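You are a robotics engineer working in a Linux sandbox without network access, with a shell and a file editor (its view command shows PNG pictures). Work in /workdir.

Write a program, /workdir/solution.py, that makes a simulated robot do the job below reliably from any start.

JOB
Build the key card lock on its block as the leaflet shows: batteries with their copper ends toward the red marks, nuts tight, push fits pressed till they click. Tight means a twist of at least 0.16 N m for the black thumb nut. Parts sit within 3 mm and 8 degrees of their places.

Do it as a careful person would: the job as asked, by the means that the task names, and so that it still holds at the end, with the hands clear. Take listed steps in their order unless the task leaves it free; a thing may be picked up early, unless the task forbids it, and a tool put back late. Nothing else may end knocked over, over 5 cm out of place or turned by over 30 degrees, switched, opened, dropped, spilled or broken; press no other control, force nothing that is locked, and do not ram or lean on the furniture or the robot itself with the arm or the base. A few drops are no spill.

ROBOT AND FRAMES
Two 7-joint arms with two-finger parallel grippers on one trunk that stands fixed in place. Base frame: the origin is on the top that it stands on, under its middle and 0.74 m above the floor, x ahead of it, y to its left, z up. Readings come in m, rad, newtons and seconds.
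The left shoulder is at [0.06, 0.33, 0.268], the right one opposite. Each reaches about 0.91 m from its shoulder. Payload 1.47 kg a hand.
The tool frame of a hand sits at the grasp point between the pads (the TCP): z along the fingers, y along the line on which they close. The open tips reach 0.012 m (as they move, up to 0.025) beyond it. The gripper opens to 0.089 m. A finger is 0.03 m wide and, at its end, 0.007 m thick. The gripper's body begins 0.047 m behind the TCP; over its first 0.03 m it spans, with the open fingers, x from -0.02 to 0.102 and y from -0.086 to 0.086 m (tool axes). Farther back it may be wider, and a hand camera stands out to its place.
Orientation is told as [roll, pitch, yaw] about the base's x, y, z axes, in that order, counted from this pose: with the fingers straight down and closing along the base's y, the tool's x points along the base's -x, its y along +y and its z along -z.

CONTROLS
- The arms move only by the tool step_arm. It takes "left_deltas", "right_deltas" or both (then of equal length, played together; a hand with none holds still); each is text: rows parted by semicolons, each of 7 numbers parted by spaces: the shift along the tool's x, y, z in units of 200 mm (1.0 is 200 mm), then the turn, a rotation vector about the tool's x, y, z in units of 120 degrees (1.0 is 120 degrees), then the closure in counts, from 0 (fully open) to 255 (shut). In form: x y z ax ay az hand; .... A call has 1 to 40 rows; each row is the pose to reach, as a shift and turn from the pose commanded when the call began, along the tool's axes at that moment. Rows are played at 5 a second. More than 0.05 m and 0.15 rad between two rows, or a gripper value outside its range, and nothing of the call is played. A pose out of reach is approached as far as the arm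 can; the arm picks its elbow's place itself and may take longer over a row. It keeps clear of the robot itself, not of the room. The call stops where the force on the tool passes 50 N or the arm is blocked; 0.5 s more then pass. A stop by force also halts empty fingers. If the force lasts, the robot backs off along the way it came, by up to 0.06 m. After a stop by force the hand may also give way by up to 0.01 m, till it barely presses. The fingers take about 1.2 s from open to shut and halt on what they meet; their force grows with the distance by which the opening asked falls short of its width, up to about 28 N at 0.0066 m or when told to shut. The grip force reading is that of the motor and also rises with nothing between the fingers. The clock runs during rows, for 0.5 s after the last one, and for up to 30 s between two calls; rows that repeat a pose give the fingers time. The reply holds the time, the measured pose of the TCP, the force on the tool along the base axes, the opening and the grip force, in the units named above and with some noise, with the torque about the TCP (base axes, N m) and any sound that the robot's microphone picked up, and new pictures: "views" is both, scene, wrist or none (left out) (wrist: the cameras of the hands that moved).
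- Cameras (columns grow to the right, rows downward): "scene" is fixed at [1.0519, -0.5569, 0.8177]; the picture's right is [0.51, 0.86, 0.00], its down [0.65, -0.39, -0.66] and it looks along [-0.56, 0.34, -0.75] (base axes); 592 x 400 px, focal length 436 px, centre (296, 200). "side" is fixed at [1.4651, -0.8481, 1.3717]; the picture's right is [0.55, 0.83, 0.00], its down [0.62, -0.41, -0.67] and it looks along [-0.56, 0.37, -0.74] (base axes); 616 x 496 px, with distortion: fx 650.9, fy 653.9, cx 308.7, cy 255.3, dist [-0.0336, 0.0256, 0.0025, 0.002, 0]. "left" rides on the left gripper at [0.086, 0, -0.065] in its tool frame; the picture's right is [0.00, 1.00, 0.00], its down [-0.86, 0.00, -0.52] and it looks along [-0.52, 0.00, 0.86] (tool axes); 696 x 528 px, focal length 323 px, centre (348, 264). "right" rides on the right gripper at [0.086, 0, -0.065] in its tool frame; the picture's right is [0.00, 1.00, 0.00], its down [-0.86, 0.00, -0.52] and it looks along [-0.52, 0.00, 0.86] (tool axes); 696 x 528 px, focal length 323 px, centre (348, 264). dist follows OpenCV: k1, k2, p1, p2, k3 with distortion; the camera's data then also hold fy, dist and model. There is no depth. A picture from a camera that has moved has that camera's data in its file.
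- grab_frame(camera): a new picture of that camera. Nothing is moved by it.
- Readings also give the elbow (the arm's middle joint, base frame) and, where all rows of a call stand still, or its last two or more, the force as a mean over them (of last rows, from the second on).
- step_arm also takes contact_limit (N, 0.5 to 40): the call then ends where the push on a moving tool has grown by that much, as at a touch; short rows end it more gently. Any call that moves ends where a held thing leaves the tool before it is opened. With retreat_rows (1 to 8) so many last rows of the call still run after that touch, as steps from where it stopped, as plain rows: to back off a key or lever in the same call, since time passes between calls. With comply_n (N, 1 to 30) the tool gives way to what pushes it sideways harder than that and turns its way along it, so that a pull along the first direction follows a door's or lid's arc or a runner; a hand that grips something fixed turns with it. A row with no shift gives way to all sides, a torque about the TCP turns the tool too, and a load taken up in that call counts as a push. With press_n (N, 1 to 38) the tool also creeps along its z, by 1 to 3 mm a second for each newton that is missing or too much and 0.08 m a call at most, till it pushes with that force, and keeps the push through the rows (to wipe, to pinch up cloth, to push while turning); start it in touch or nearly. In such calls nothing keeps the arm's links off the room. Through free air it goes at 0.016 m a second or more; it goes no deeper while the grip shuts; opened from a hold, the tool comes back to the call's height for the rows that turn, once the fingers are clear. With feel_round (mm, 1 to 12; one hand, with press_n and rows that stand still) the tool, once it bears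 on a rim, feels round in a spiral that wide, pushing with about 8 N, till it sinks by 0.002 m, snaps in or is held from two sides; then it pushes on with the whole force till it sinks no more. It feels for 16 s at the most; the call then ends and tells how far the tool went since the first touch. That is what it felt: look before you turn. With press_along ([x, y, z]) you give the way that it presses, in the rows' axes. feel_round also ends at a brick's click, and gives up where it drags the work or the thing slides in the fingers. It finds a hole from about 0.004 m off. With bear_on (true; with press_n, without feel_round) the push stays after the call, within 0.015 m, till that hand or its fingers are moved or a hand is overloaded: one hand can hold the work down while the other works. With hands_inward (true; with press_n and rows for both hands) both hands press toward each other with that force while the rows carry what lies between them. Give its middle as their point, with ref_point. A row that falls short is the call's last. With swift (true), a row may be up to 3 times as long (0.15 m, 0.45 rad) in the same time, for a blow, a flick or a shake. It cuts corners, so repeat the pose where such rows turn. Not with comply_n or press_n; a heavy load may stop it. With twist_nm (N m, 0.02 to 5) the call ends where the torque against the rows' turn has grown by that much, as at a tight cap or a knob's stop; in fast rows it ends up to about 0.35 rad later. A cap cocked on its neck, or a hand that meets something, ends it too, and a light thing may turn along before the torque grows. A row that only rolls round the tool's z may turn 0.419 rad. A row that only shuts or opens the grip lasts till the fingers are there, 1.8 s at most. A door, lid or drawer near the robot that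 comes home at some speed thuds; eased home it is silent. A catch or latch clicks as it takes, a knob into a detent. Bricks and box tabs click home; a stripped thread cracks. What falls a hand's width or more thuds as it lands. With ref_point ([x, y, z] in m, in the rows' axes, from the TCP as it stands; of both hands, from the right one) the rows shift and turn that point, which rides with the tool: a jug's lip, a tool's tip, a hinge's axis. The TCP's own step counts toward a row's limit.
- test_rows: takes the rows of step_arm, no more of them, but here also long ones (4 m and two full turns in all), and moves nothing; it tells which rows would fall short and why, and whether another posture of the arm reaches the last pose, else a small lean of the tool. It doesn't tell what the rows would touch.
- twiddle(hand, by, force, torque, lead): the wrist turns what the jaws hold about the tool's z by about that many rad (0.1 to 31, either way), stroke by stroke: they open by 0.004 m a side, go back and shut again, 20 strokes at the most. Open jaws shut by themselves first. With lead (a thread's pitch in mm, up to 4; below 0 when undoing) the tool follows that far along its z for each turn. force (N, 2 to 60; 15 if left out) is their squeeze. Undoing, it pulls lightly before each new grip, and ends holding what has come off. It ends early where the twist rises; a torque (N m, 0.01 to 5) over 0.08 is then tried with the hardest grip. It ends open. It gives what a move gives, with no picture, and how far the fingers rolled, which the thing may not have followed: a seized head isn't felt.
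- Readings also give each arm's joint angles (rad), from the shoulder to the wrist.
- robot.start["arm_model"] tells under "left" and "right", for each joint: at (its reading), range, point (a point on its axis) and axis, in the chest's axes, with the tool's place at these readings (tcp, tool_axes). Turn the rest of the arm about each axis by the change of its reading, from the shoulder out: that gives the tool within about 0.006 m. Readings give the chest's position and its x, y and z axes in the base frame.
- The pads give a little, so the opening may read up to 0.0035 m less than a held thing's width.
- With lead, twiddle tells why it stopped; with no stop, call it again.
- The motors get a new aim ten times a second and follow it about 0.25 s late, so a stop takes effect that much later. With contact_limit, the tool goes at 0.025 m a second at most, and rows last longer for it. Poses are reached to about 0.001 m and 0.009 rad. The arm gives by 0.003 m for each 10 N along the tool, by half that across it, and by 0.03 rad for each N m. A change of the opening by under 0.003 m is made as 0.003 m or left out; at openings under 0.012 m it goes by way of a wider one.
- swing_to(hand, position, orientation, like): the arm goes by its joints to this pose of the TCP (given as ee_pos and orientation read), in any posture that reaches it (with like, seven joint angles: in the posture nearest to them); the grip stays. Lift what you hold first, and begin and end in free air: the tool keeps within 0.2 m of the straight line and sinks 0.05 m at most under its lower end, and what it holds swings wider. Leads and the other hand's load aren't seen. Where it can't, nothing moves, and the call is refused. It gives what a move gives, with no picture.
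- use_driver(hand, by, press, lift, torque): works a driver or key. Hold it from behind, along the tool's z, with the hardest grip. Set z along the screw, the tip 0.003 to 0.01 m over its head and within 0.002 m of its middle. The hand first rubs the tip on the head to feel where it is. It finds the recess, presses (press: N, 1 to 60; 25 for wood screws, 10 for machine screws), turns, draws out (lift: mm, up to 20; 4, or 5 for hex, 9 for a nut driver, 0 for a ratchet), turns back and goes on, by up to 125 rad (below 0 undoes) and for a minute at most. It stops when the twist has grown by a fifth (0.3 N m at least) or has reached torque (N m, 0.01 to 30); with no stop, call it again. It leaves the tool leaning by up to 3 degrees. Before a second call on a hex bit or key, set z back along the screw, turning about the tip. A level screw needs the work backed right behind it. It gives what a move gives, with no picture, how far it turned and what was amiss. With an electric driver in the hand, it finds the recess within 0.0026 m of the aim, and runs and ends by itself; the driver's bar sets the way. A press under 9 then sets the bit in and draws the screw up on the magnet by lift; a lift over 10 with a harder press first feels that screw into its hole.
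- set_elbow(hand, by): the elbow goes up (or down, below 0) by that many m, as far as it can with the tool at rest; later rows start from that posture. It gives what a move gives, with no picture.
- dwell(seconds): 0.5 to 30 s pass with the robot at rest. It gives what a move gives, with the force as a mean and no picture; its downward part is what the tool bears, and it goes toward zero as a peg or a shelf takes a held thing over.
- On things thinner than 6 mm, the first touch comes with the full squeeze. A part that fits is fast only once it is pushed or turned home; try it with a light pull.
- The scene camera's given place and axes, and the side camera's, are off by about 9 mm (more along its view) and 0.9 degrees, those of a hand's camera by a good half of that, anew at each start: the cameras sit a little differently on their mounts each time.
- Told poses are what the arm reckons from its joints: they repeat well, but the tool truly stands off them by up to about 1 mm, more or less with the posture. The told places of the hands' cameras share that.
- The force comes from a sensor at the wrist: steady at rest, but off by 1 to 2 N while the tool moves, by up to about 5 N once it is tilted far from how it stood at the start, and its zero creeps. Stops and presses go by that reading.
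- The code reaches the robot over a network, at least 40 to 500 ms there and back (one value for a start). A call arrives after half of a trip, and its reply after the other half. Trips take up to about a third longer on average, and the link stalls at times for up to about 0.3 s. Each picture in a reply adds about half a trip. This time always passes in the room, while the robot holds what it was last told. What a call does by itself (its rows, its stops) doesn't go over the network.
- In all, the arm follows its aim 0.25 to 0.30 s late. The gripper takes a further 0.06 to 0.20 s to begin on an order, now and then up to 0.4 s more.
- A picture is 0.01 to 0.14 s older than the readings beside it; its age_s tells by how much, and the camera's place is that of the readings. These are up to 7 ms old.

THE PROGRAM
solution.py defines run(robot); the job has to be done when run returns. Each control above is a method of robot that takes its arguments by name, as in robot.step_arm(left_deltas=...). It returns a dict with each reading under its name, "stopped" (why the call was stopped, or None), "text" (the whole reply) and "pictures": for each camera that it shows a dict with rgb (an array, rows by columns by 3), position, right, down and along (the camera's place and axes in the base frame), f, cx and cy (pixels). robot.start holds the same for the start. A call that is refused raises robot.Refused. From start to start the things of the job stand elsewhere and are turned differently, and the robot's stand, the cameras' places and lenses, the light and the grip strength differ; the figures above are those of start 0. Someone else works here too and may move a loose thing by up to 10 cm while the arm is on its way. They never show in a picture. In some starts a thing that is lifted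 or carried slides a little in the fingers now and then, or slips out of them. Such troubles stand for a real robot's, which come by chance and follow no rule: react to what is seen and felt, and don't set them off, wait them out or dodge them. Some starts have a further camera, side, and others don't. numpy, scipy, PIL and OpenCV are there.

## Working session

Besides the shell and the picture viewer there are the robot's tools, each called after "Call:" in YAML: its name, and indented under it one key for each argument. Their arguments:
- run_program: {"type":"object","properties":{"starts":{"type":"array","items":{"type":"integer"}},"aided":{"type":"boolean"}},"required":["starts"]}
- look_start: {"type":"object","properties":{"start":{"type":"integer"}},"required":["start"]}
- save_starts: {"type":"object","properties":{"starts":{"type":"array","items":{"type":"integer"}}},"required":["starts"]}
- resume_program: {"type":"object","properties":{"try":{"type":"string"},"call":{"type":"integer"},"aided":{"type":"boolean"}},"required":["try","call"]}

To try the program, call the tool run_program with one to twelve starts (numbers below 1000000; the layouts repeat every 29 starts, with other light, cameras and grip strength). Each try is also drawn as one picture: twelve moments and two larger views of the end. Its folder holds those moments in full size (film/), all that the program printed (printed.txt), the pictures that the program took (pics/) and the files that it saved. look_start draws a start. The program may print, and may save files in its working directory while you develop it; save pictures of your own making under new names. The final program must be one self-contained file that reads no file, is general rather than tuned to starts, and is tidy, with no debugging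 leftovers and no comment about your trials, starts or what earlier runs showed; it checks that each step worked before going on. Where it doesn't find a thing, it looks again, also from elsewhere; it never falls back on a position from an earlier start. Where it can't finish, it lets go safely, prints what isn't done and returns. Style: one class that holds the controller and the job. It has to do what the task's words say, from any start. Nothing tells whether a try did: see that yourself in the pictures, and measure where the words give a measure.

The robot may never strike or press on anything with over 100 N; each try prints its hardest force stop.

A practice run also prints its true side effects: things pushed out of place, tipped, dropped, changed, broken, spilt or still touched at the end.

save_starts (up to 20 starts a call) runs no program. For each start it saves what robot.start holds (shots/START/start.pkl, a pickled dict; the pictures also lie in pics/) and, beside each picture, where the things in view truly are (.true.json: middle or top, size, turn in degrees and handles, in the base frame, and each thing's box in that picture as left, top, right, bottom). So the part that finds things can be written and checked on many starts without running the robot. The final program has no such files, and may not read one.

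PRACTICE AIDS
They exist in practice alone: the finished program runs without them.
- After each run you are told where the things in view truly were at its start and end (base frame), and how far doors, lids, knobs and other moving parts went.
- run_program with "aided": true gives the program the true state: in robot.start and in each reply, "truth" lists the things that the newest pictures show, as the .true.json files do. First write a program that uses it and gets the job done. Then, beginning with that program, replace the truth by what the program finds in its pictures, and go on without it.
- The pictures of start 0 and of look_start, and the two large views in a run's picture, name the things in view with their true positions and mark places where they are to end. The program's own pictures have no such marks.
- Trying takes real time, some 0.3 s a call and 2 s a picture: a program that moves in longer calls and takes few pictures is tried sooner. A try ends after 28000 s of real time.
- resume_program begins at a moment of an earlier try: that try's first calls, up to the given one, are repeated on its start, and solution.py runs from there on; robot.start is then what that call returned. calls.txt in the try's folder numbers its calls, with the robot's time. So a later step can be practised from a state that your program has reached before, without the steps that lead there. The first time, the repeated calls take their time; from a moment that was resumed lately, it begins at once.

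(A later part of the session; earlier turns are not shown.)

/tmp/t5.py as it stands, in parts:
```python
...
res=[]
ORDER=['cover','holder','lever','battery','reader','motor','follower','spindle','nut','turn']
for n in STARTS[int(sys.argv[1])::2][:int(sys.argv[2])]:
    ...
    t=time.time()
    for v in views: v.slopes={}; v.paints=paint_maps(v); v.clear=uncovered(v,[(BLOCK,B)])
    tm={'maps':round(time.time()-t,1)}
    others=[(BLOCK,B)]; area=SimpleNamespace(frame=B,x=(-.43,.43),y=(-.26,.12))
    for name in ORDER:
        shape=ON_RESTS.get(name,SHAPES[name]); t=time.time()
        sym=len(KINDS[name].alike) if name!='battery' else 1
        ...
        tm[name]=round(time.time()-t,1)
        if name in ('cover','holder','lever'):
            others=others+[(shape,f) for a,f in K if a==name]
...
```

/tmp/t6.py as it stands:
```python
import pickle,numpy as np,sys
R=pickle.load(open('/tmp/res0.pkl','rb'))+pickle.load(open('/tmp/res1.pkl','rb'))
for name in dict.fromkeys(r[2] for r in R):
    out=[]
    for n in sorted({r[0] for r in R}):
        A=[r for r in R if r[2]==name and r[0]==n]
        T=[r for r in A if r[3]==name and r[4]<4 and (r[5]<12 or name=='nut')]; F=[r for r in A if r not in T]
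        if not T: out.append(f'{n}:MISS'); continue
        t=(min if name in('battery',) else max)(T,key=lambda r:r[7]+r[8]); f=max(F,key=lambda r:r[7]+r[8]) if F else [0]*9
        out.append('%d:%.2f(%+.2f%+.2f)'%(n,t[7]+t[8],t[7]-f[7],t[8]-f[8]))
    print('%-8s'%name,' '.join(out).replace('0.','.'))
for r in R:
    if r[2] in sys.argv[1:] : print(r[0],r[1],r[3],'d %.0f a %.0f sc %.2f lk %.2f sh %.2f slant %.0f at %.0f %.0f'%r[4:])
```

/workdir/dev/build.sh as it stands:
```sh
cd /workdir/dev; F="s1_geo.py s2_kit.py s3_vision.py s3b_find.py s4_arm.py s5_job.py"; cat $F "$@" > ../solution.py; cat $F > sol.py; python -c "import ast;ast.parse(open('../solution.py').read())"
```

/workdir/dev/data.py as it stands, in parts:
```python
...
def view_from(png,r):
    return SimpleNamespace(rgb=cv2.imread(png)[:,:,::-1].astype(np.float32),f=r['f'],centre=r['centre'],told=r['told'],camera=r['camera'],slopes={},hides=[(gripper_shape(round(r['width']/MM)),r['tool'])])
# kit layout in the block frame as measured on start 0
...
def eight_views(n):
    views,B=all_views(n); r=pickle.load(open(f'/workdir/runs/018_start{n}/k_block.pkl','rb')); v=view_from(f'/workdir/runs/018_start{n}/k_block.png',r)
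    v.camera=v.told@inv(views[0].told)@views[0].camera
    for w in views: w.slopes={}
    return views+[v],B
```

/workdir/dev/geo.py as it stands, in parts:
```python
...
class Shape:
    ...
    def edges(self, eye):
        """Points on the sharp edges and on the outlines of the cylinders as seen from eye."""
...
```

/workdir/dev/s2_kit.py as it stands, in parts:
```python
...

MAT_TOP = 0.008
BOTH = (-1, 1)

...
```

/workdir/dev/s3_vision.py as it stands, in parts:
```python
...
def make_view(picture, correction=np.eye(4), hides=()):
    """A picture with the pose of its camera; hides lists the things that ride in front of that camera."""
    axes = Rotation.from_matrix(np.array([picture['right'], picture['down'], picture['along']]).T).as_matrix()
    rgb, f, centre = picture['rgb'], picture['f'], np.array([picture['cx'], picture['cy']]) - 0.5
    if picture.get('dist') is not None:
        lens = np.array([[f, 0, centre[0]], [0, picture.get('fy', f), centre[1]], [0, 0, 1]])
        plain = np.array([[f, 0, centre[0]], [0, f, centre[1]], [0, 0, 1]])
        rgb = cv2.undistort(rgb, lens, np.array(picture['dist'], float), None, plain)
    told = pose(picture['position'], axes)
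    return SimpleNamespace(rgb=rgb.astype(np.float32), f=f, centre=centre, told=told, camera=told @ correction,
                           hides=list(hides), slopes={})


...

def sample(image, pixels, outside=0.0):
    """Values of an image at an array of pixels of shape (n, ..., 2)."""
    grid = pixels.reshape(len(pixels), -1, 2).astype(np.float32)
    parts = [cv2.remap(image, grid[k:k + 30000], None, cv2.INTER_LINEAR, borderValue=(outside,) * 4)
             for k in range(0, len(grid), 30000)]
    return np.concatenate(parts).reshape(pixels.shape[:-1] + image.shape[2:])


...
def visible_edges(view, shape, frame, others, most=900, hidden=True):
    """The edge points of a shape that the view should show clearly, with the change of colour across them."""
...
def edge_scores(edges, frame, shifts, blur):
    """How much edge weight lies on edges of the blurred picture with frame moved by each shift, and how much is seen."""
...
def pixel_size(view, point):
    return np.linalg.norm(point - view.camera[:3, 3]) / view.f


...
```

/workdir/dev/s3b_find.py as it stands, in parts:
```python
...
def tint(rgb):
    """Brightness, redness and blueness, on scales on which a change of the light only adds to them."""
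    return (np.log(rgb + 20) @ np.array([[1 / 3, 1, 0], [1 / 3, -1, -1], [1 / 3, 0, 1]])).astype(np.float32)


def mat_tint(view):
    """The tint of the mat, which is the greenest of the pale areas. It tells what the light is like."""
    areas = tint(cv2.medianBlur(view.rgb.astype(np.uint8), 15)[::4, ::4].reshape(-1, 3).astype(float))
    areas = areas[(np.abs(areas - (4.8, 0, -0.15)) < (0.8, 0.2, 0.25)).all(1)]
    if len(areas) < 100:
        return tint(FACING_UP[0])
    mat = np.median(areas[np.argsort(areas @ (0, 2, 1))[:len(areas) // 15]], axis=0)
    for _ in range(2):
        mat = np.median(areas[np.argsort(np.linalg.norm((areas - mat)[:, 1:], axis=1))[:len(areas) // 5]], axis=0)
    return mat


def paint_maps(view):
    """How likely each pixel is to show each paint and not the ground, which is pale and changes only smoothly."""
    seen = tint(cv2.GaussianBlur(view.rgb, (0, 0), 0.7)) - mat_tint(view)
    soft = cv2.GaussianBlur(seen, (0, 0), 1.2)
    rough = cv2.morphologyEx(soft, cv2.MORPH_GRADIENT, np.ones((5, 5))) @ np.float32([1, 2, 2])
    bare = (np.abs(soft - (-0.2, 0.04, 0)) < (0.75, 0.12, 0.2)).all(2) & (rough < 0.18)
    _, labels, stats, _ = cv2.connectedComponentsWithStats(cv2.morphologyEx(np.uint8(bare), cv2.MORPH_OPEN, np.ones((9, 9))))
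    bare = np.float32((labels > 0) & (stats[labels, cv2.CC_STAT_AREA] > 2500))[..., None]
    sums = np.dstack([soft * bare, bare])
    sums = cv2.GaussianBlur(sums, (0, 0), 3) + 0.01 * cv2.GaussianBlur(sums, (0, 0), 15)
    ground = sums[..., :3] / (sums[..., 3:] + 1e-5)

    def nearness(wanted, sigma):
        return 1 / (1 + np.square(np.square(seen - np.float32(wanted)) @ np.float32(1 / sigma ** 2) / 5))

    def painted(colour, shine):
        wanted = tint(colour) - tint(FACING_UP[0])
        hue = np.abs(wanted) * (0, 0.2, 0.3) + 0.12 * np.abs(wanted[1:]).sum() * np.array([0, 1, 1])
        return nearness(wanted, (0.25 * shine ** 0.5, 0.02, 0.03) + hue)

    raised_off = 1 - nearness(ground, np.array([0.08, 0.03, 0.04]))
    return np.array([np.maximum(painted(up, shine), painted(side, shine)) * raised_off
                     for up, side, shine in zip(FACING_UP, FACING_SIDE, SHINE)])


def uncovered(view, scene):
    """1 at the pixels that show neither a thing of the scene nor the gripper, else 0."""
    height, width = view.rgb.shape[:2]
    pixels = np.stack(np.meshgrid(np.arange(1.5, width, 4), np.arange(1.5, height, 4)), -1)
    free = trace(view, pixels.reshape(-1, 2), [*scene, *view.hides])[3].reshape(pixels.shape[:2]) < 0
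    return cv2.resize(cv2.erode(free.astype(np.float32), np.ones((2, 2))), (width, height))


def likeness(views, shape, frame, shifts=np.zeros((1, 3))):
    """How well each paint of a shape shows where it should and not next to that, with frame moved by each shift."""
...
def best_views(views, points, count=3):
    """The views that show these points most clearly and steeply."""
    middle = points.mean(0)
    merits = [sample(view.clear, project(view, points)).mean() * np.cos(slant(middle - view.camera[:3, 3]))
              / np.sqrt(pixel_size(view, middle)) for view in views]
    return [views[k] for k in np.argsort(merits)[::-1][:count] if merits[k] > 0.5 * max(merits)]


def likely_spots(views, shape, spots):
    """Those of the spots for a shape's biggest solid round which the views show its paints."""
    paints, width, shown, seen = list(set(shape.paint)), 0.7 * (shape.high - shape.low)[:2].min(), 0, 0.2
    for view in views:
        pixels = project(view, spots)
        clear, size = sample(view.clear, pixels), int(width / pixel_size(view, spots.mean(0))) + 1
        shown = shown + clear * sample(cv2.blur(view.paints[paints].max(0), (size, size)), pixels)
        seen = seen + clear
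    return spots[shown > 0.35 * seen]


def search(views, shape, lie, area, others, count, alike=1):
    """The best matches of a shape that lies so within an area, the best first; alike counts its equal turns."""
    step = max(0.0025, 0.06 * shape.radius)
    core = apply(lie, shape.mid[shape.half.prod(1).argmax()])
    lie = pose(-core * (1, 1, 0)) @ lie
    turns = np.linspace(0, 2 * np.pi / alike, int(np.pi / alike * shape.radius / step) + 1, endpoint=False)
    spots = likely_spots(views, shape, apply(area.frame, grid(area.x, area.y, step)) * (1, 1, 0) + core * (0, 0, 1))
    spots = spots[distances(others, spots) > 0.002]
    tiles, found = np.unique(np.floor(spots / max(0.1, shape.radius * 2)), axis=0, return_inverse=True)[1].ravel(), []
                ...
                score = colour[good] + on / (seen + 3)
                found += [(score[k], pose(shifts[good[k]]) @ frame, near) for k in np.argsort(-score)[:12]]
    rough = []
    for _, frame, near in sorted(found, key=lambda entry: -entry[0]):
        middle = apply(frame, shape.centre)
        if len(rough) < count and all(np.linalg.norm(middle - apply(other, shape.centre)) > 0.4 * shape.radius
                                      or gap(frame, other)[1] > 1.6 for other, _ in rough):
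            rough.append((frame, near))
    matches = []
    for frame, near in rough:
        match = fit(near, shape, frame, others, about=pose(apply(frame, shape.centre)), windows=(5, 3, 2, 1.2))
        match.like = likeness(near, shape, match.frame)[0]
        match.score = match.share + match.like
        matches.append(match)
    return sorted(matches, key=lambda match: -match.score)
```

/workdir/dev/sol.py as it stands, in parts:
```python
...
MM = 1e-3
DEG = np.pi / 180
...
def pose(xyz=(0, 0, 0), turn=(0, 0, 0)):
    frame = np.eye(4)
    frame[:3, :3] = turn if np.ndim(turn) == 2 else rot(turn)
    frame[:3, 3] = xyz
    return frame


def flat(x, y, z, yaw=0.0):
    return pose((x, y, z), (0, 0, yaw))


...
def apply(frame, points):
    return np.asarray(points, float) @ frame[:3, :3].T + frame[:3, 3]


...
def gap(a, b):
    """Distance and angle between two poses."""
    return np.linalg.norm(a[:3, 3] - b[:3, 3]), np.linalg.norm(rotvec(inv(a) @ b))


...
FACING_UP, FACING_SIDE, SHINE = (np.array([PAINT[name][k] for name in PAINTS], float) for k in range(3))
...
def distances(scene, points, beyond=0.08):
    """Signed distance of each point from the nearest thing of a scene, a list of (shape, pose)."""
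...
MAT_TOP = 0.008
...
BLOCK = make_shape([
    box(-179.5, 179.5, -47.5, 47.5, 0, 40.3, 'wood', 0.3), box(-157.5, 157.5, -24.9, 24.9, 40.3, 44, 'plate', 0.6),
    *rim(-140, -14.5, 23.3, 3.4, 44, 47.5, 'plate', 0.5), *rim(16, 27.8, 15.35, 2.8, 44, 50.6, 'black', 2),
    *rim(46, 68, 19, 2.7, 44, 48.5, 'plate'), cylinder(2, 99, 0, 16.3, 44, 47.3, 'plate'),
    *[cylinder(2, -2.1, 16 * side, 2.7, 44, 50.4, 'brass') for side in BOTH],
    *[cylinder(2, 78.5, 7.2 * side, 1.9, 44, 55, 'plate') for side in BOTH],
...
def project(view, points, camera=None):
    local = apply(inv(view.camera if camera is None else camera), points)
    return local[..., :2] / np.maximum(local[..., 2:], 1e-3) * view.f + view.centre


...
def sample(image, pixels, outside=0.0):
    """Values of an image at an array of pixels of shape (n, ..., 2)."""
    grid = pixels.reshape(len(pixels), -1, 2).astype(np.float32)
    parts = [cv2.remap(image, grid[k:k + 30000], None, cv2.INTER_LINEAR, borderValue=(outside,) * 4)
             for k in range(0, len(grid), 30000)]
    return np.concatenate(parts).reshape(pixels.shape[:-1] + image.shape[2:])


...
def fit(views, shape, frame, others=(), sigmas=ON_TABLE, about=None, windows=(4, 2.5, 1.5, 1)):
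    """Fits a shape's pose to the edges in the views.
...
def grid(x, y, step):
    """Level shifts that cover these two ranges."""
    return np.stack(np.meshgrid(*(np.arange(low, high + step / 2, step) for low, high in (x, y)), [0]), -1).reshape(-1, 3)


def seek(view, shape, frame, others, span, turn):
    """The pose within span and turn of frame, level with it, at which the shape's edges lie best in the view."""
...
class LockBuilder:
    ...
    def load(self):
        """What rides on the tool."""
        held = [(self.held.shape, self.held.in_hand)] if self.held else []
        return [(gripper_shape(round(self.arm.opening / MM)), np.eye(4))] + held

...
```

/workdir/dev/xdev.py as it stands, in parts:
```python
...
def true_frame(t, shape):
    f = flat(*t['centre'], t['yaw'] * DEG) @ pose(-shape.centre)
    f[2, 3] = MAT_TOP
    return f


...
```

View /tmp/m.png

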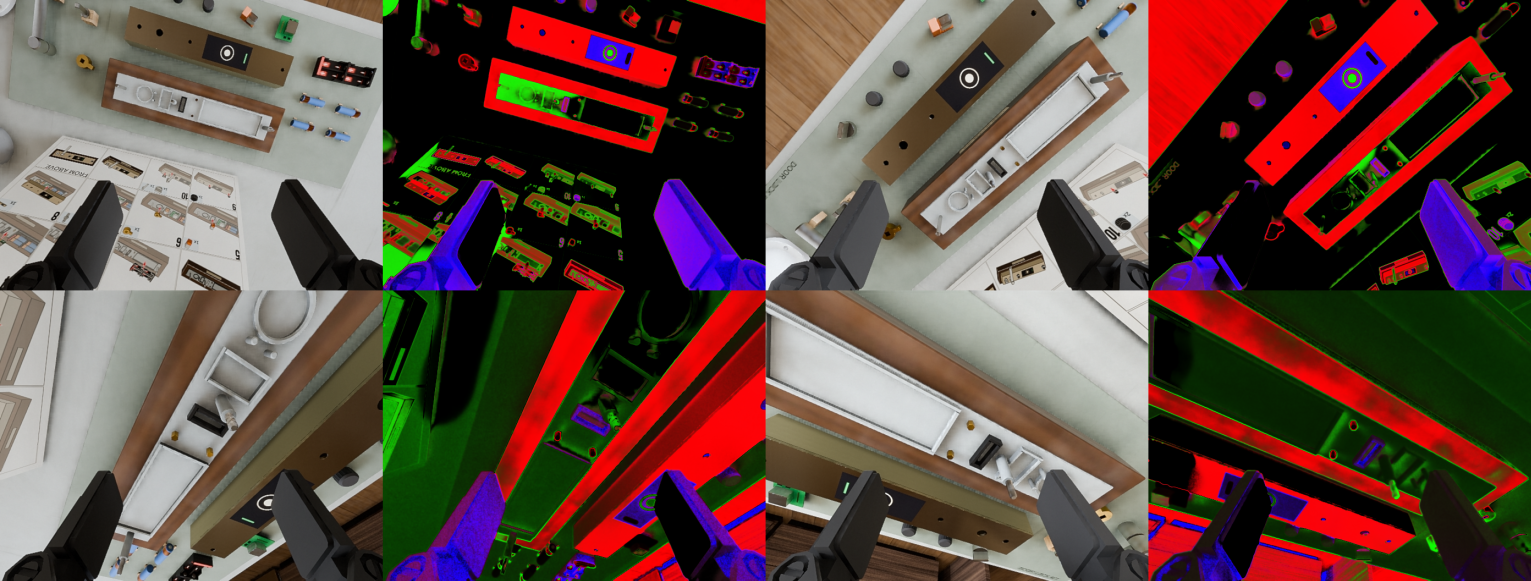

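```bash
cd /workdir/dev && python - <<'E'
s=open('s3b_find.py').read()
a=s.index('def mat_tint'); b=s.index('    soft = cv2.GaussianBlur(seen')
s=s[:a]+'''def mat_tint(view, block):
    """The tint of the mat, which tells what the light is like. Till the block is found, the mat is taken to be the
    greenest of the pale areas."""
    if block is not None:
        pixels = project(view, apply(block, grid(*MAT, 0.005)))
        pixels = pixels[sample(view.clear, pixels) > 0.9]
        if len(pixels) > 30:
            return np.median(tint(sample(view.rgb, pixels)), axis=0)
    areas = tint(cv2.medianBlur(view.rgb.astype(np.uint8), 15)[::4, ::4].reshape(-1, 3).astype(float))
    areas = areas[(np.abs(areas - (4.8, 0, -0.15)) < (0.8, 0.2, 0.25)).all(1)]
    if len(areas) < 100:
        return tint(FACING_UP[0])
    mat = np.median(areas[np.argsort(areas @ (0, 2, 1))[:len(areas) // 15]], axis=0)
    for _ in range(2):
        mat = np.median(areas[np.argsort(np.linalg.norm((areas - mat)[:, 1:], axis=1))[:len(areas) // 5]], axis=0)
    return mat


def paint_maps(view, block):
    """How likely each pixel is to show each paint and not the ground, which is pale and changes only smoothly."""
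    seen = tint(cv2.GaussianBlur(view.rgb, (0, 0), 0.7)) - mat_tint(view, block)
'''+s[b:]
a=s.index('    matches = []')
s=s[:a]+'''    matches = []
    for frame, near in rough:
        frame = seek(near[0], shape, frame, others, step, step / shape.radius)
        about = pose(apply(frame, shape.centre))
        frame = fit(near, shape, frame, others, about=about, windows=(4, 2.5, 1.5)).frame
        fits = [fit([view], shape, frame, others, (MM, MM, 0, 0, 0, 0.03), about, (1.5, 1)) for view in near]
        weights = [sum(edges.weight.sum() for edges in found.matched) + 1e-9 for found in fits]
        share = np.average([found.share for found in fits], weights=weights)
        like = likeness(near, shape, frame)[0]
        matches.append(SimpleNamespace(frame=frame, share=share, like=like, score=share + like, matched=near))
    return sorted(matches, key=lambda match: -match.score)


'''
open('s3b_find.py','w').write(s)
s=open('s2_kit.py').read()
s=s.replace("MAT_TOP = 0.008\n","MAT = (-0.395, 0.395), (-0.235, 0.085)\nMAT_TOP = 0.008\n")
open('s2_kit.py','w').write(s)
E
sed -i 's/v.paints=paint_maps(v); v.clear=uncovered(v,\[(BLOCK,B)\])/v.clear=uncovered(v,[(BLOCK,B)]); v.paints=paint_maps(v,B)/; s/x=(-.43,.43),y=(-.26,.12)/x=MAT[0],y=MAT[1]/' /tmp/t5.py
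sh build.sh; cd /tmp; export OMP_NUM_THREADS=1; (timeout 560 python t5.py 0 5 & timeout 560 python t5.py 1 5; wait); python t6.py
```

```text
{'maps': 2.0, 'cover': 4.0, 'holder': 5.4, 'lever': 2.6, 'battery': 6.3, 'reader': 4.9, 'motor': 3.0, 'follower': 1.5, 'spindle': 1.3, 'nut': 0.6, 'turn': 1.9}
{'maps': 1.7, 'cover': 5.2, 'holder': 6.1, 'lever': 7.0, 'battery': 11.8, 'reader': 11.5, 'motor': 8.2, 'follower': 3.2, 'spindle': 3.1, 'nut': 0.8, 'turn': 5.0}
cover    2:.91(+.13+.17) 5:1.43(+.18+.29) 9:1.36(+.11+.25) 10:1.48(+.21+.27) 13:1.32(+.23+.25) 17:1.41(+.19+.28) 20:1.24(+.10+.22) 22:1.56(+.13+.25) 24:1.03(+.19+.18) 26:1.34(+.17+.30)
holder   2:1.35(+.22+.31) 5:1.41(+.23+.33) 9:1.28(+.13+.33) 10:1.53(+.28+.34) 13:1.50(+.28+.35) 17:1.57(+.29+.37) 20:1.29(+.18+.33) 22:1.19(+.10+.33) 24:1.34(+.25+.29) 26:1.39(+.20+.37)
lever    2:.80(+.17+.17) 5:1.09(+.12+.45) 9:1.11(+.04+.24) 10:1.15(+.18+.24) 13:.85(+.08+.06) 17:1.05(+.09+.35) 20:1.02(+.11+.20) 22:1.11(+.12+.27) 24:.69(+.10+.18) 26:1.00(+.11+.23)
battery  2:1.23(+.15+.21) 5:1.31(+.11+.18) 9:1.37(+.14+.11) 10:1.38(+.17+.20) 13:1.34(+.16+.18) 17:1.38(+.16+.20) 20:1.32(+.15+.16) 22:1.32(+.23+.18) 24:1.20(+.10+.17) 26:1.28(+.21+.23)
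reader   2:.89(+.08+.36) 5:1.04(+.10+.38) 9:1.05(+.04+.30) 10:1.11(+.08+.40) 13:1.21(+.07+.40) 17:1.29(+.09+.49) 20:.90(+.01+.28) 22:.99(+.01+.45) 24:.94(+.05+.29) 26:1.05(+.03+.34)
motor    2:1.09(+.13+.12) 5:1.12(+.01+.11) 9:1.11(+.04+.18) 10:1.16(+.14+.07) 13:1.18(+.14+.05) 17:1.31(+.08+.26) 20:1.17(+.10+.24) 22:1.01(+.04+.07) 24:.99(+.08+.16) 26:1.19(+.14+.12)
follower 2:1.05(+.10+.20) 5:1.10(+.07+.18) 9:1.07(+.10+.07) 10:1.27(+.17+.17) 13:1.33(+.19+.24) 17:1.39(+.12+.28) 20:1.18(+.16+.16) 22:1.31(+.18+.26) 24:.86(+.10+.12) 26:1.37(+.10+.32)
spindle  2:.99(+.16+.39) 5:1.15(+.10+.52) 9:1.15(+.08+.55) 10:1.18(+.23+.47) 13:1.12(+.10+.41) 17:1.21(+.23+.40) 20:.97(-.03+.48) 22:1.09(+.13+.53) 24:1.02(+.21+.39) 26:1.22(+.17+.56)
nut      2:1.59(+.48+.64) 5:1.65(+.32+.73) 9:1.60(+.48+.60) 10:1.69(+.55+.69) 13:1.67(+.34+.51) 17:1.71(+.47+.58) 20:1.57(+.58+.67) 22:1.68(+.78+.90) 24:1.45(+.25+.61) 26:1.71(+.47+.44)
turn     2:1.21(+.23+.26) 5:1.29(+.15+.40) 9:1.29(-.05+.54) 10:1.37(+.27+.41) 13:1.48(+.06+.21) 17:1.43(+.06+.21) 20:1.32(+.12+.15) 22:1.38(-.07+.54) 24:1.15(+.05+.29) 26:1.42(+.14+.46)
```

```bash
cd /tmp; export OMP_NUM_THREADS=1; sed -e 's/shape=ON_RESTS.get(name,SHAPES\[name\])/shape=SHAPES[name]/' -e "s/if name in ('cover','holder','lever'):/if True:/" -e "s/'follower','spindle','nut','turn'/'follower','nut','turn','spindle'/" t5.py > t5b.py; (timeout 560 python t5b.py 0 5 & timeout 560 python t5b.py 1 5; wait); python t6.py | grep -E "lever|battery|reader|spindle|turn"; grep -h "VIEW\|dead" /workdir/runs/018_start22/dev.txt /workdir/runs/018_start9/dev.txt | cut -c1-220
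```

```text
{'maps': 1.5, 'cover': 3.5, 'holder': 5.0, 'lever': 2.0, 'battery': 4.9, 'reader': 3.8, 'motor': 3.0, 'follower': 1.1, 'nut': 0.7, 'turn': 1.2, 'spindle': 0.6}
{'maps': 1.5, 'cover': 4.6, 'holder': 6.4, 'lever': 6.2, 'battery': 11.1, 'reader': 8.7, 'motor': 7.9, 'follower': 2.6, 'nut': 0.9, 'turn': 5.2, 'spindle': 2.9}
lever    2:1.02(+.14+.16) 5:1.27(+.25+.46) 9:1.35(+.04+.23) 10:1.41(+.20+.23) 13:1.10(+.27+.01) 17:1.30(+.15+.19) 20:1.24(+.08+.19) 22:1.30(+.17+.25) 24:1.06(+.04+.11) 26:1.22(+.07+.22)
battery  2:1.28(+.12+.18) 5:1.38(+.12+.17) 9:1.43(+.12+.10) 10:1.45(+.14+.21) 13:1.40(+.16+.18) 17:1.47(+.22+.14) 20:1.40(+.17+.10) 22:1.37(+.19+.17) 24:1.28(+.10+.15) 26:1.37(+.19+.23)
reader   2:.88(+.08+.32) 5:1.03(+.10+.39) 9:1.01(+.06+.33) 10:1.09(+.10+.40) 13:1.21(+.12+.40) 17:1.28(+.11+.44) 20:.89(+.02+.28) 22:1.01(+.06+.44) 24:.83(+.03+.27) 26:1.03(+.05+.34)
turn     2:1.21(+.24+.35) 5:1.29(+.09+.37) 9:1.29(+.16+.41) 10:1.37(+.20+.44) 13:1.48(+.06+.21) 17:1.43(+.06+.21) 20:1.34(+.12+.17) 22:1.38(+.15+.40) 24:1.15(+.10+.33) 26:1.42(+.48+.45)
spindle  2:MISS 5:.98(-.17+.28) 9:MISS 10:1.11(+.02+.27) 13:1.11(+.16+.36) 17:1.19(+.14+.33) 20:MISS 22:MISS 24:1.01(-.22+.49) 26:1.13(+.17+.32)
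VIEW block left (473.00 22.90 329.30 | -116.42 -116.39 -20.52) [ 0.16  0.46  0.85  1.28 -0.54  1.84  2.51]
VIEW s0 left (709.50 76.30 217.20 | -166.67 -44.48 -29.04) [-0.04  0.85  0.89  1.15 -0.97  1.32  1.35]
VIEW s1 left (449.30 148.10 217.40 | -166.51 -44.85 -29.40) [-1.44  0.46  2.13  2.33 -0.83  1.1   1.65]
VIEW s2 left (240.30 192.00 217.20 | -116.21 -116.78 -20.77) [-1.69  0.72  2.67  2.59 -0.45  1.55  2.8 ]
dead zone -28 0.3 (-0.40 0.80 -0.35 | -0.02 -0.07 -0.05) [-2.56 -0.91  2.85  1.26  0.09  0.54 -2.82] mine [ 0.38  0.89  0.    1.25 -0.29  0.56 -2.61]
dead zone -28 0.15 (0.49 -0.17 0.42 | -0.14 0.04 0.06) [-2.63 -0.89  2.94  1.28  0.11  0.5  -3.01] mine [ 0.37  0.87  0.    1.28 -0.16  0.51 -2.86]
dead zone -28 0.0 (0.16 -0.71 0.03 | -2.28 -0.07 -3.74) [-2.69 -0.87  3.03  1.29  0.06  0.49 -3.08] mine [ 0.36  0.87  0.    1.29 -0.    0.49 -3.14]
dead zone -28 -0.15 (-0.31 -1.94 0.84 | -6.34 0.27 -10.68) [-2.7  -0.88  3.04  1.28  0.05  0.5  -3.08] mine [0.35 0.87 0.   1.28 0.15 0.51 2.86]
dead zone -28 -0.3 (-0.18 -2.53 0.43 | -10.36 0.32 -18.28) [-2.7  -0.87  3.04  1.29  0.05  0.5  -3.08] mine [0.34 0.89 0.   1.25 0.29 0.56 2.61]
dead zone -22 0.3 (-0.22 0.57 -0.12 | -0.00 -0.29 0.27) [-2.12 -0.34  2.63  2.1  -0.06  0.4  -2.59] mine [ 0.52  0.3   0.    2.08 -0.4   0.44 -2.35]
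dead zone -22 0.15 (-0.03 0.59 0.12 | -0.09 0.11 0.06) [-2.21 -0.32  2.72  2.12  0.01  0.37 -2.81] mine [ 0.51  0.29  0.    2.11 -0.3   0.38 -2.59]
dead zone -22 0.0 (0.25 0.30 0.01 | -0.16 0.23 0.16) [-2.31 -0.3   2.81  2.13  0.09  0.35 -3.05] mine [ 0.5   0.29  0.    2.13 -0.15  0.35 -2.87]
dead zone -22 -0.15 (0.44 -1.71 0.25 | -2.10 -0.21 -2.49) [-2.56 -0.28  3.06  2.14 -0.05  0.33 -3.05] mine [0.49 0.28 0.   2.14 0.02 0.34 3.11]
dead zone -22 -0.3 (-0.50 -2.82 0.53 | -5.16 -0.08 -10.03) [-2.57 -0.28  3.07  2.14 -0.04  0.33 -3.06] mine [0.49 0.29 0.   2.13 0.18 0.35 2.81]
dead zone 0 0.3 (0.42 0.24 -0.20 | 0.11 -0.29 -0.05) [-2.29 -0.5   2.71  1.72  0.24  0.98 -2.86] mine [ 0.49  0.46  0.    1.71  0.    0.96 -2.71]
dead zone 0 0.15 (-0.28 0.12 1.00 | 0.11 0.00 0.01) [-2.3  -0.5   2.73  1.71  0.23  0.98 -3.01] mine [ 0.49  0.46  0.    1.71  0.    0.96 -2.86]
dead zone 0 0.0 (0.06 0.15 0.30 | -0.29 0.11 -0.05) [-2.51 -0.47  2.98  1.71  0.08  0.97 -3.06] mine [ 0.49  0.46  0.    1.71  0.    0.96 -3.01]
dead zone 0 -0.15 (0.03 -2.01 -0.10 | -1.09 0.06 -6.01) [-2.56 -0.47  3.05  1.71  0.02  0.97 -3.06] mine [0.49 0.46 0.   1.71 0.   0.96 3.13]
dead zone 0 -0.3 (-0.51 -3.44 0.10 | -1.08 0.13 -14.09) [-2.56 -0.47  3.06  1.71  0.02  0.97 -3.07] mine [0.49 0.46 0.   1.71 0.   0.96 2.98]
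VIEW block left (525.20 98.20 327.00 | -116.68 -115.83 -20.41) [-0.02  0.42  0.85  1.33 -0.56  1.77  2.34]
VIEW s0 left (531.50 -152.30 217.90 | -166.55 -44.42 -29.75) [ 0.47  0.87  0.85  1.06 -0.96  1.51  1.75]
VIEW s1 left (575.00 114.30 217.50 | -166.49 -44.58 -29.74) [-0.45  0.33  1.06  1.9  -0.72  1.02  1.45]
VIEW s2 left (618.20 381.00 217.30 | -166.81 -44.63 -29.15) [-1.08  0.24  1.09  2.02 -0.55  0.76  0.84]
```

```bash
cd /workdir/dev && python - <<'E'
s=open('s3b_find.py').read()
a=s.index('def search')
s=s[:a]+'''def read_colours(views, scene, block):
    for view in views:
        view.clear = uncovered(view, scene)
        if view.paints is None:
            view.paints = paint_maps(view, block)


def judge(views, shape, frame, others, span, turn):
    """Refines a rough pose, and scores it by the edges and the colours that it explains."""
    frame = seek(views[0], shape, frame, others, span, turn)
    about = pose(apply(frame, shape.centre))
    frame = fit(views, shape, frame, others, about=about, windows=(4, 2.5, 1.5, 1)).frame
    fits = [fit([view], shape, frame, others, (MM, MM, 0, 0, 0, 0.03), about, (1.5, 1)) for view in views]
    weights = [sum(edges.weight.sum() for edges in found.matched) + 1e-9 for found in fits]
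    share = np.average([found.share for found in fits], weights=weights)
    return SimpleNamespace(frame=frame, share=share, score=share + likeness(views, shape, frame)[0])


def search(views, shape, lie, area, others, count, alike=1):
    """The best matches of a shape that lies so, in any turn, the best first.

    The area is a frame with a range along its x and y. alike counts the turns in which the shape looks the same."""
    step, core = max(0.0025, 0.06 * shape.radius), apply(lie, shape.mid[shape.half.prod(1).argmax()])
    lie = pose(-core * (1, 1, 0)) @ lie
    spots = likely_spots(views, shape, apply(area[0], grid(*area[1:], step)) * (1, 1, 0) + core * (0, 0, 1))
    spots = spots[distances(others, spots) > 0.002]
    tiles, found = np.unique(np.floor(spots / max(0.1, shape.radius * 2)), axis=0, return_inverse=True)[1].ravel(), []
    for tile in np.unique(tiles):
        middle = spots[tiles == tile].mean(0)
        shifts = spots[tiles == tile] - middle
        near = best_views(views, middle + (shifts[:, None] + grid((-1, 1), (-1, 1), 1) * shape.radius / 2).reshape(-1, 3))
        for turn in np.linspace(0, 2 * np.pi / alike, int(np.pi / alike * shape.radius / step) + 1, endpoint=False):
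            frame = flat(*middle[:2], 0, turn) @ lie
            colour = likeness(near, shape, frame, shifts)
            good = np.flatnonzero(colour > max(0.15, 0.6 * colour.max()))
            matched = [visible_edges(view, shape, frame, [], most=80, hidden=False) for view in near if len(good)]
            scores = [edge_scores(edges, frame, shifts[good], 0.6 * step / pixel_size(edges.view, middle))
                      for edges in matched if len(edges.points) > 12]
            if scores:
                on, seen = np.sum(scores, axis=0)
                score = colour[good] + on / (seen + 3)
                found += [(score[k], pose(shifts[good[k]]) @ frame, near) for k in np.argsort(-score)[:12]]
    rough = []
    for _, frame, near in sorted(found, key=lambda entry: -entry[0]):
        if len(rough) < count and all(apart(shape, frame, other) > 0.4 * shape.radius or gap(frame, other)[1] > 1.2
                                      for other, _ in rough):
            rough.append((frame, near))
    matches = [judge(near, shape, frame, others, step, step / shape.radius) for frame, near in rough]
    return sorted(matches, key=lambda match: -match.score)


def apart(shape, frame, other):
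    return np.linalg.norm(apply(frame, shape.centre) - apply(other, shape.centre))


def around(point, reach):
    return pose(point), (-reach, reach), (-reach, reach)


'''
s=s.replace('''    paints, width, shown, seen = list''','''    paints, width, shown, seen = list''')
s=s.replace('''    return [views[k] for k in np.argsort(merits)[::-1][:count] if merits[k] > 0.5 * max(merits)]''','''    return [views[k] for k in np.argsort(merits)[::-1][:count] if merits[k] >= 0.5 * max(merits)]''')
open('s3b_find.py','w').write(s)
s=open('s3_vision.py').read()
s=s.replace("hides=list(hides), slopes={})","hides=list(hides), slopes={}, paints=None)")
s=s.replace('''    grid = pixels.reshape(len(pixels), -1, 2).astype(np.float32)
    parts = [cv2.remap(image, grid[k:k + 30000], None, cv2.INTER_LINEAR, borderValue=(outside,) * 4)
             for k in range(0, len(grid), 30000)]
''','''    rows = pixels.reshape(len(pixels), -1, 2).astype(np.float32)
    parts = [cv2.remap(image, rows[k:k + 30000], None, cv2.INTER_LINEAR) for k in range(0, len(rows), 30000)]
''').replace("def sample(image, pixels, outside=0.0):","def sample(image, pixels):")
open('s3_vision.py','w').write(s)
s=open('data.py').read()
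s=s.replace("slopes={},hides","slopes={},paints=None,hides").replace("for w in views: w.slopes={}","for w in views: w.slopes={}; w.paints=None")
open('data.py','w').write(s)
E
sh build.sh
cat > /tmp/t3.py <<'E'
exec(open('/workdir/dev/data.py').read())
for n in list(range(29))[int(sys.argv[1])::2]:
    if n==15: continue
    st=pickle.load(open(f'/workdir/shots/{n}/start.pkl','rb'))
    b=[t for f in glob.glob(f'/workdir/shots/{n}/pics/000_*.true.json') for t in json.load(open(f))['things'] if t['name']=='lock test block'][0]
    B=true_frame(b,BLOCK); out=f'{n:2d}'
    for cam in ('scene','side'):
        if cam not in st['pictures']: continue
        t=time.time(); v=make_view(st['pictures'][cam]); read_colours([v],[],None)
        r=search([v],BLOCK,pose((0,0,MAT_TOP)),(np.eye(4),(0.1,0.95),(-0.8,0.8)),[],4)
        out+=f' | {cam} {time.time()-t:.0f}s '+' '.join('%.2f/%.2f(%.0f,%.0f)'%(x.share,x.score,gap(x.frame,B)[0]/MM,gap(x.frame,B)[1]/DEG) for x in r[:3])
    print(out,flush=True)
E
cd /tmp; export OMP_NUM_THREADS=1; (timeout 560 python t3.py 0 & timeout 560 python t3.py 1; wait)
```

```text
 1 | scene 8s 0.93/1.33(14,0) 0.61/0.91(14,180) 0.47/0.68(138,180) | side 6s 0.89/1.48(6,0) 0.59/1.08(6,180) 0.42/0.76(89,0)
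 0 | scene 8s 0.79/1.15(16,1) 0.54/0.85(18,180) 0.45/0.68(151,180) | side 9s 0.91/1.30(3,0) 0.64/0.99(3,180) 0.42/0.65(147,180)
 3 | scene 7s 0.81/1.20(3,1) 0.52/0.76(6,179) 0.45/0.66(133,179) | side 6s 0.87/1.24(16,1) 0.55/0.75(16,180) 0.54/0.71(136,179)
 2 | scene 11s 0.84/1.34(13,0) 0.49/0.88(14,180) 0.46/0.79(150,179) | side 14s 0.73/1.20(7,1) 0.48/0.92(6,179) 0.28/0.55(258,8)
 5 | scene 12s 0.83/1.29(14,0) 0.52/0.86(12,180) 0.53/0.76(92,180) | side 5s 0.80/1.40(2,0) 0.59/1.17(1,180) 0.40/0.80(95,0)
 4 | scene 7s 0.84/1.25(17,1) 0.54/0.84(16,179) 0.48/0.75(162,178) | side 9s 0.91/1.37(23,0) 0.60/0.91(23,180) 0.54/0.77(161,179)
 7 | scene 10s 0.91/1.46(8,1) 0.56/1.02(22,179) 0.51/0.94(136,178) | side 10s 0.71/1.24(8,0) 0.51/0.88(3,180) 0.26/0.46(825,178)
 6 | scene 6s 0.81/1.15(18,0) 0.57/0.86(17,180) 0.43/0.64(67,0) | side 6s 0.82/1.30(4,1) 0.48/0.89(48,179) 0.35/0.73(19,180)
 9 | scene 9s 0.86/1.29(18,0) 0.67/0.99(15,180) 0.49/0.73(123,180) | side 6s 0.82/1.17(2,1) 0.61/0.87(4,179) 0.32/0.62(183,180)
 8 | scene 10s 0.88/1.36(20,1) 0.62/0.92(20,179) 0.21/0.54(883,91) | side 10s 0.87/1.25(10,0) 0.59/0.88(9,180) 0.52/0.76(146,180)
11 | scene 9s 0.91/1.31(11,0) 0.65/0.89(11,180) 0.27/0.67(850,79) | side 8s 0.93/1.35(11,0) 0.76/1.12(11,180) 0.48/0.77(95,180)
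10 | scene 12s 0.85/1.40(17,0) 0.54/0.99(19,180) 0.34/0.63(400,29) | side 9s 0.85/1.34(7,0) 0.57/0.93(6,180) 0.40/0.63(142,180)
13 | scene 8s 0.93/1.45(8,1) 0.70/1.03(9,179) 0.48/0.71(135,180) | side 8s 0.85/1.26(16,0) 0.57/0.83(31,180) 0.54/0.81(123,179)
17 | scene 8s 0.90/1.35(17,1) 0.64/0.95(59,180) 0.53/0.74(91,180) | side 9s 0.75/1.33(5,0) 0.51/0.97(3,180) 0.24/0.55(253,172)
12 | scene 10s 0.83/1.30(19,0) 0.56/0.89(22,180) 0.47/0.73(43,180) | side 11s 0.87/1.39(5,1) 0.49/0.79(11,179) 0.35/0.67(84,179)
19 | scene 7s 0.84/1.22(29,1) 0.56/0.86(32,179) 0.60/0.77(20,179) | side 8s 0.87/1.21(20,0) 0.57/0.80(12,180) 0.31/0.66(824,89)
14 | scene 12s 0.81/1.37(26,1) 0.51/0.95(167,178) 0.53/0.95(18,179) | side 10s 0.77/1.22(10,1) 0.50/0.91(11,179) 0.37/0.68(97,179)
21 | scene 10s 0.91/1.41(14,0) 0.64/0.95(14,180) 0.46/0.73(147,180) | side 9s 0.86/1.32(6,0) 0.60/0.95(6,180) 0.51/0.79(136,180)
16 | scene 9s 0.85/1.38(19,1) 0.60/0.88(18,179) 0.50/0.75(152,178) | side 10s 0.83/1.29(13,1) 0.54/0.89(12,179) 0.38/0.63(73,179)
23 | scene 7s 0.79/1.24(36,0) 0.59/0.90(54,180) 0.40/0.71(41,0) | side 6s 0.88/1.32(2,0) 0.58/0.88(3,180) 0.46/0.75(41,0)
18 | scene 5s 0.84/1.21(17,0) 0.58/0.82(17,180) 0.55/0.73(160,180) | side 5s 0.83/1.27(6,1) 0.47/0.75(41,179) 0.31/0.52(43,179)
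25 | scene 8s 0.89/1.36(8,1) 0.61/0.84(23,179) 0.50/0.74(132,179) | side 7s 0.87/1.25(14,0) 0.59/0.88(12,180) 0.33/0.55(121,180)
20 | scene 7s 0.80/1.08(8,0) 0.59/0.80(35,180) 0.26/0.44(264,178) | side 5s 0.80/1.26(8,1) 0.51/0.85(10,180) 0.40/0.69(69,1)
27 | scene 9s 0.88/1.36(28,0) 0.65/0.94(27,180) 0.50/0.73(171,180) | side 6s 0.92/1.47(8,0) 0.59/1.10(7,180) 0.49/0.79(109,180)
22 | scene 6s 0.82/1.13(13,0) 0.54/0.82(10,179) 0.24/0.52(847,148) | side 8s 0.84/1.18(12,1) 0.58/0.92(10,179) 0.45/0.70(105,179)
24 | scene 15s 0.81/1.38(10,0) 0.51/0.88(20,180) 0.45/0.86(137,179) | side 14s 0.88/1.36(18,0) 0.56/0.94(18,180) 0.52/0.83(136,179)
26 | scene 8s 0.90/1.30(6,1) 0.59/0.89(6,179) 0.38/0.65(808,169) | side 7s 0.81/1.21(28,0) 0.53/0.82(109,179) 0.53/0.81(32,180)
28 | scene 7s 0.86/1.21(25,2) 0.60/0.84(26,178) 0.45/0.71(37,2) | side 6s 0.85/1.21(36,0) 0.59/0.83(48,180) 0.55/0.73(115,179)
```

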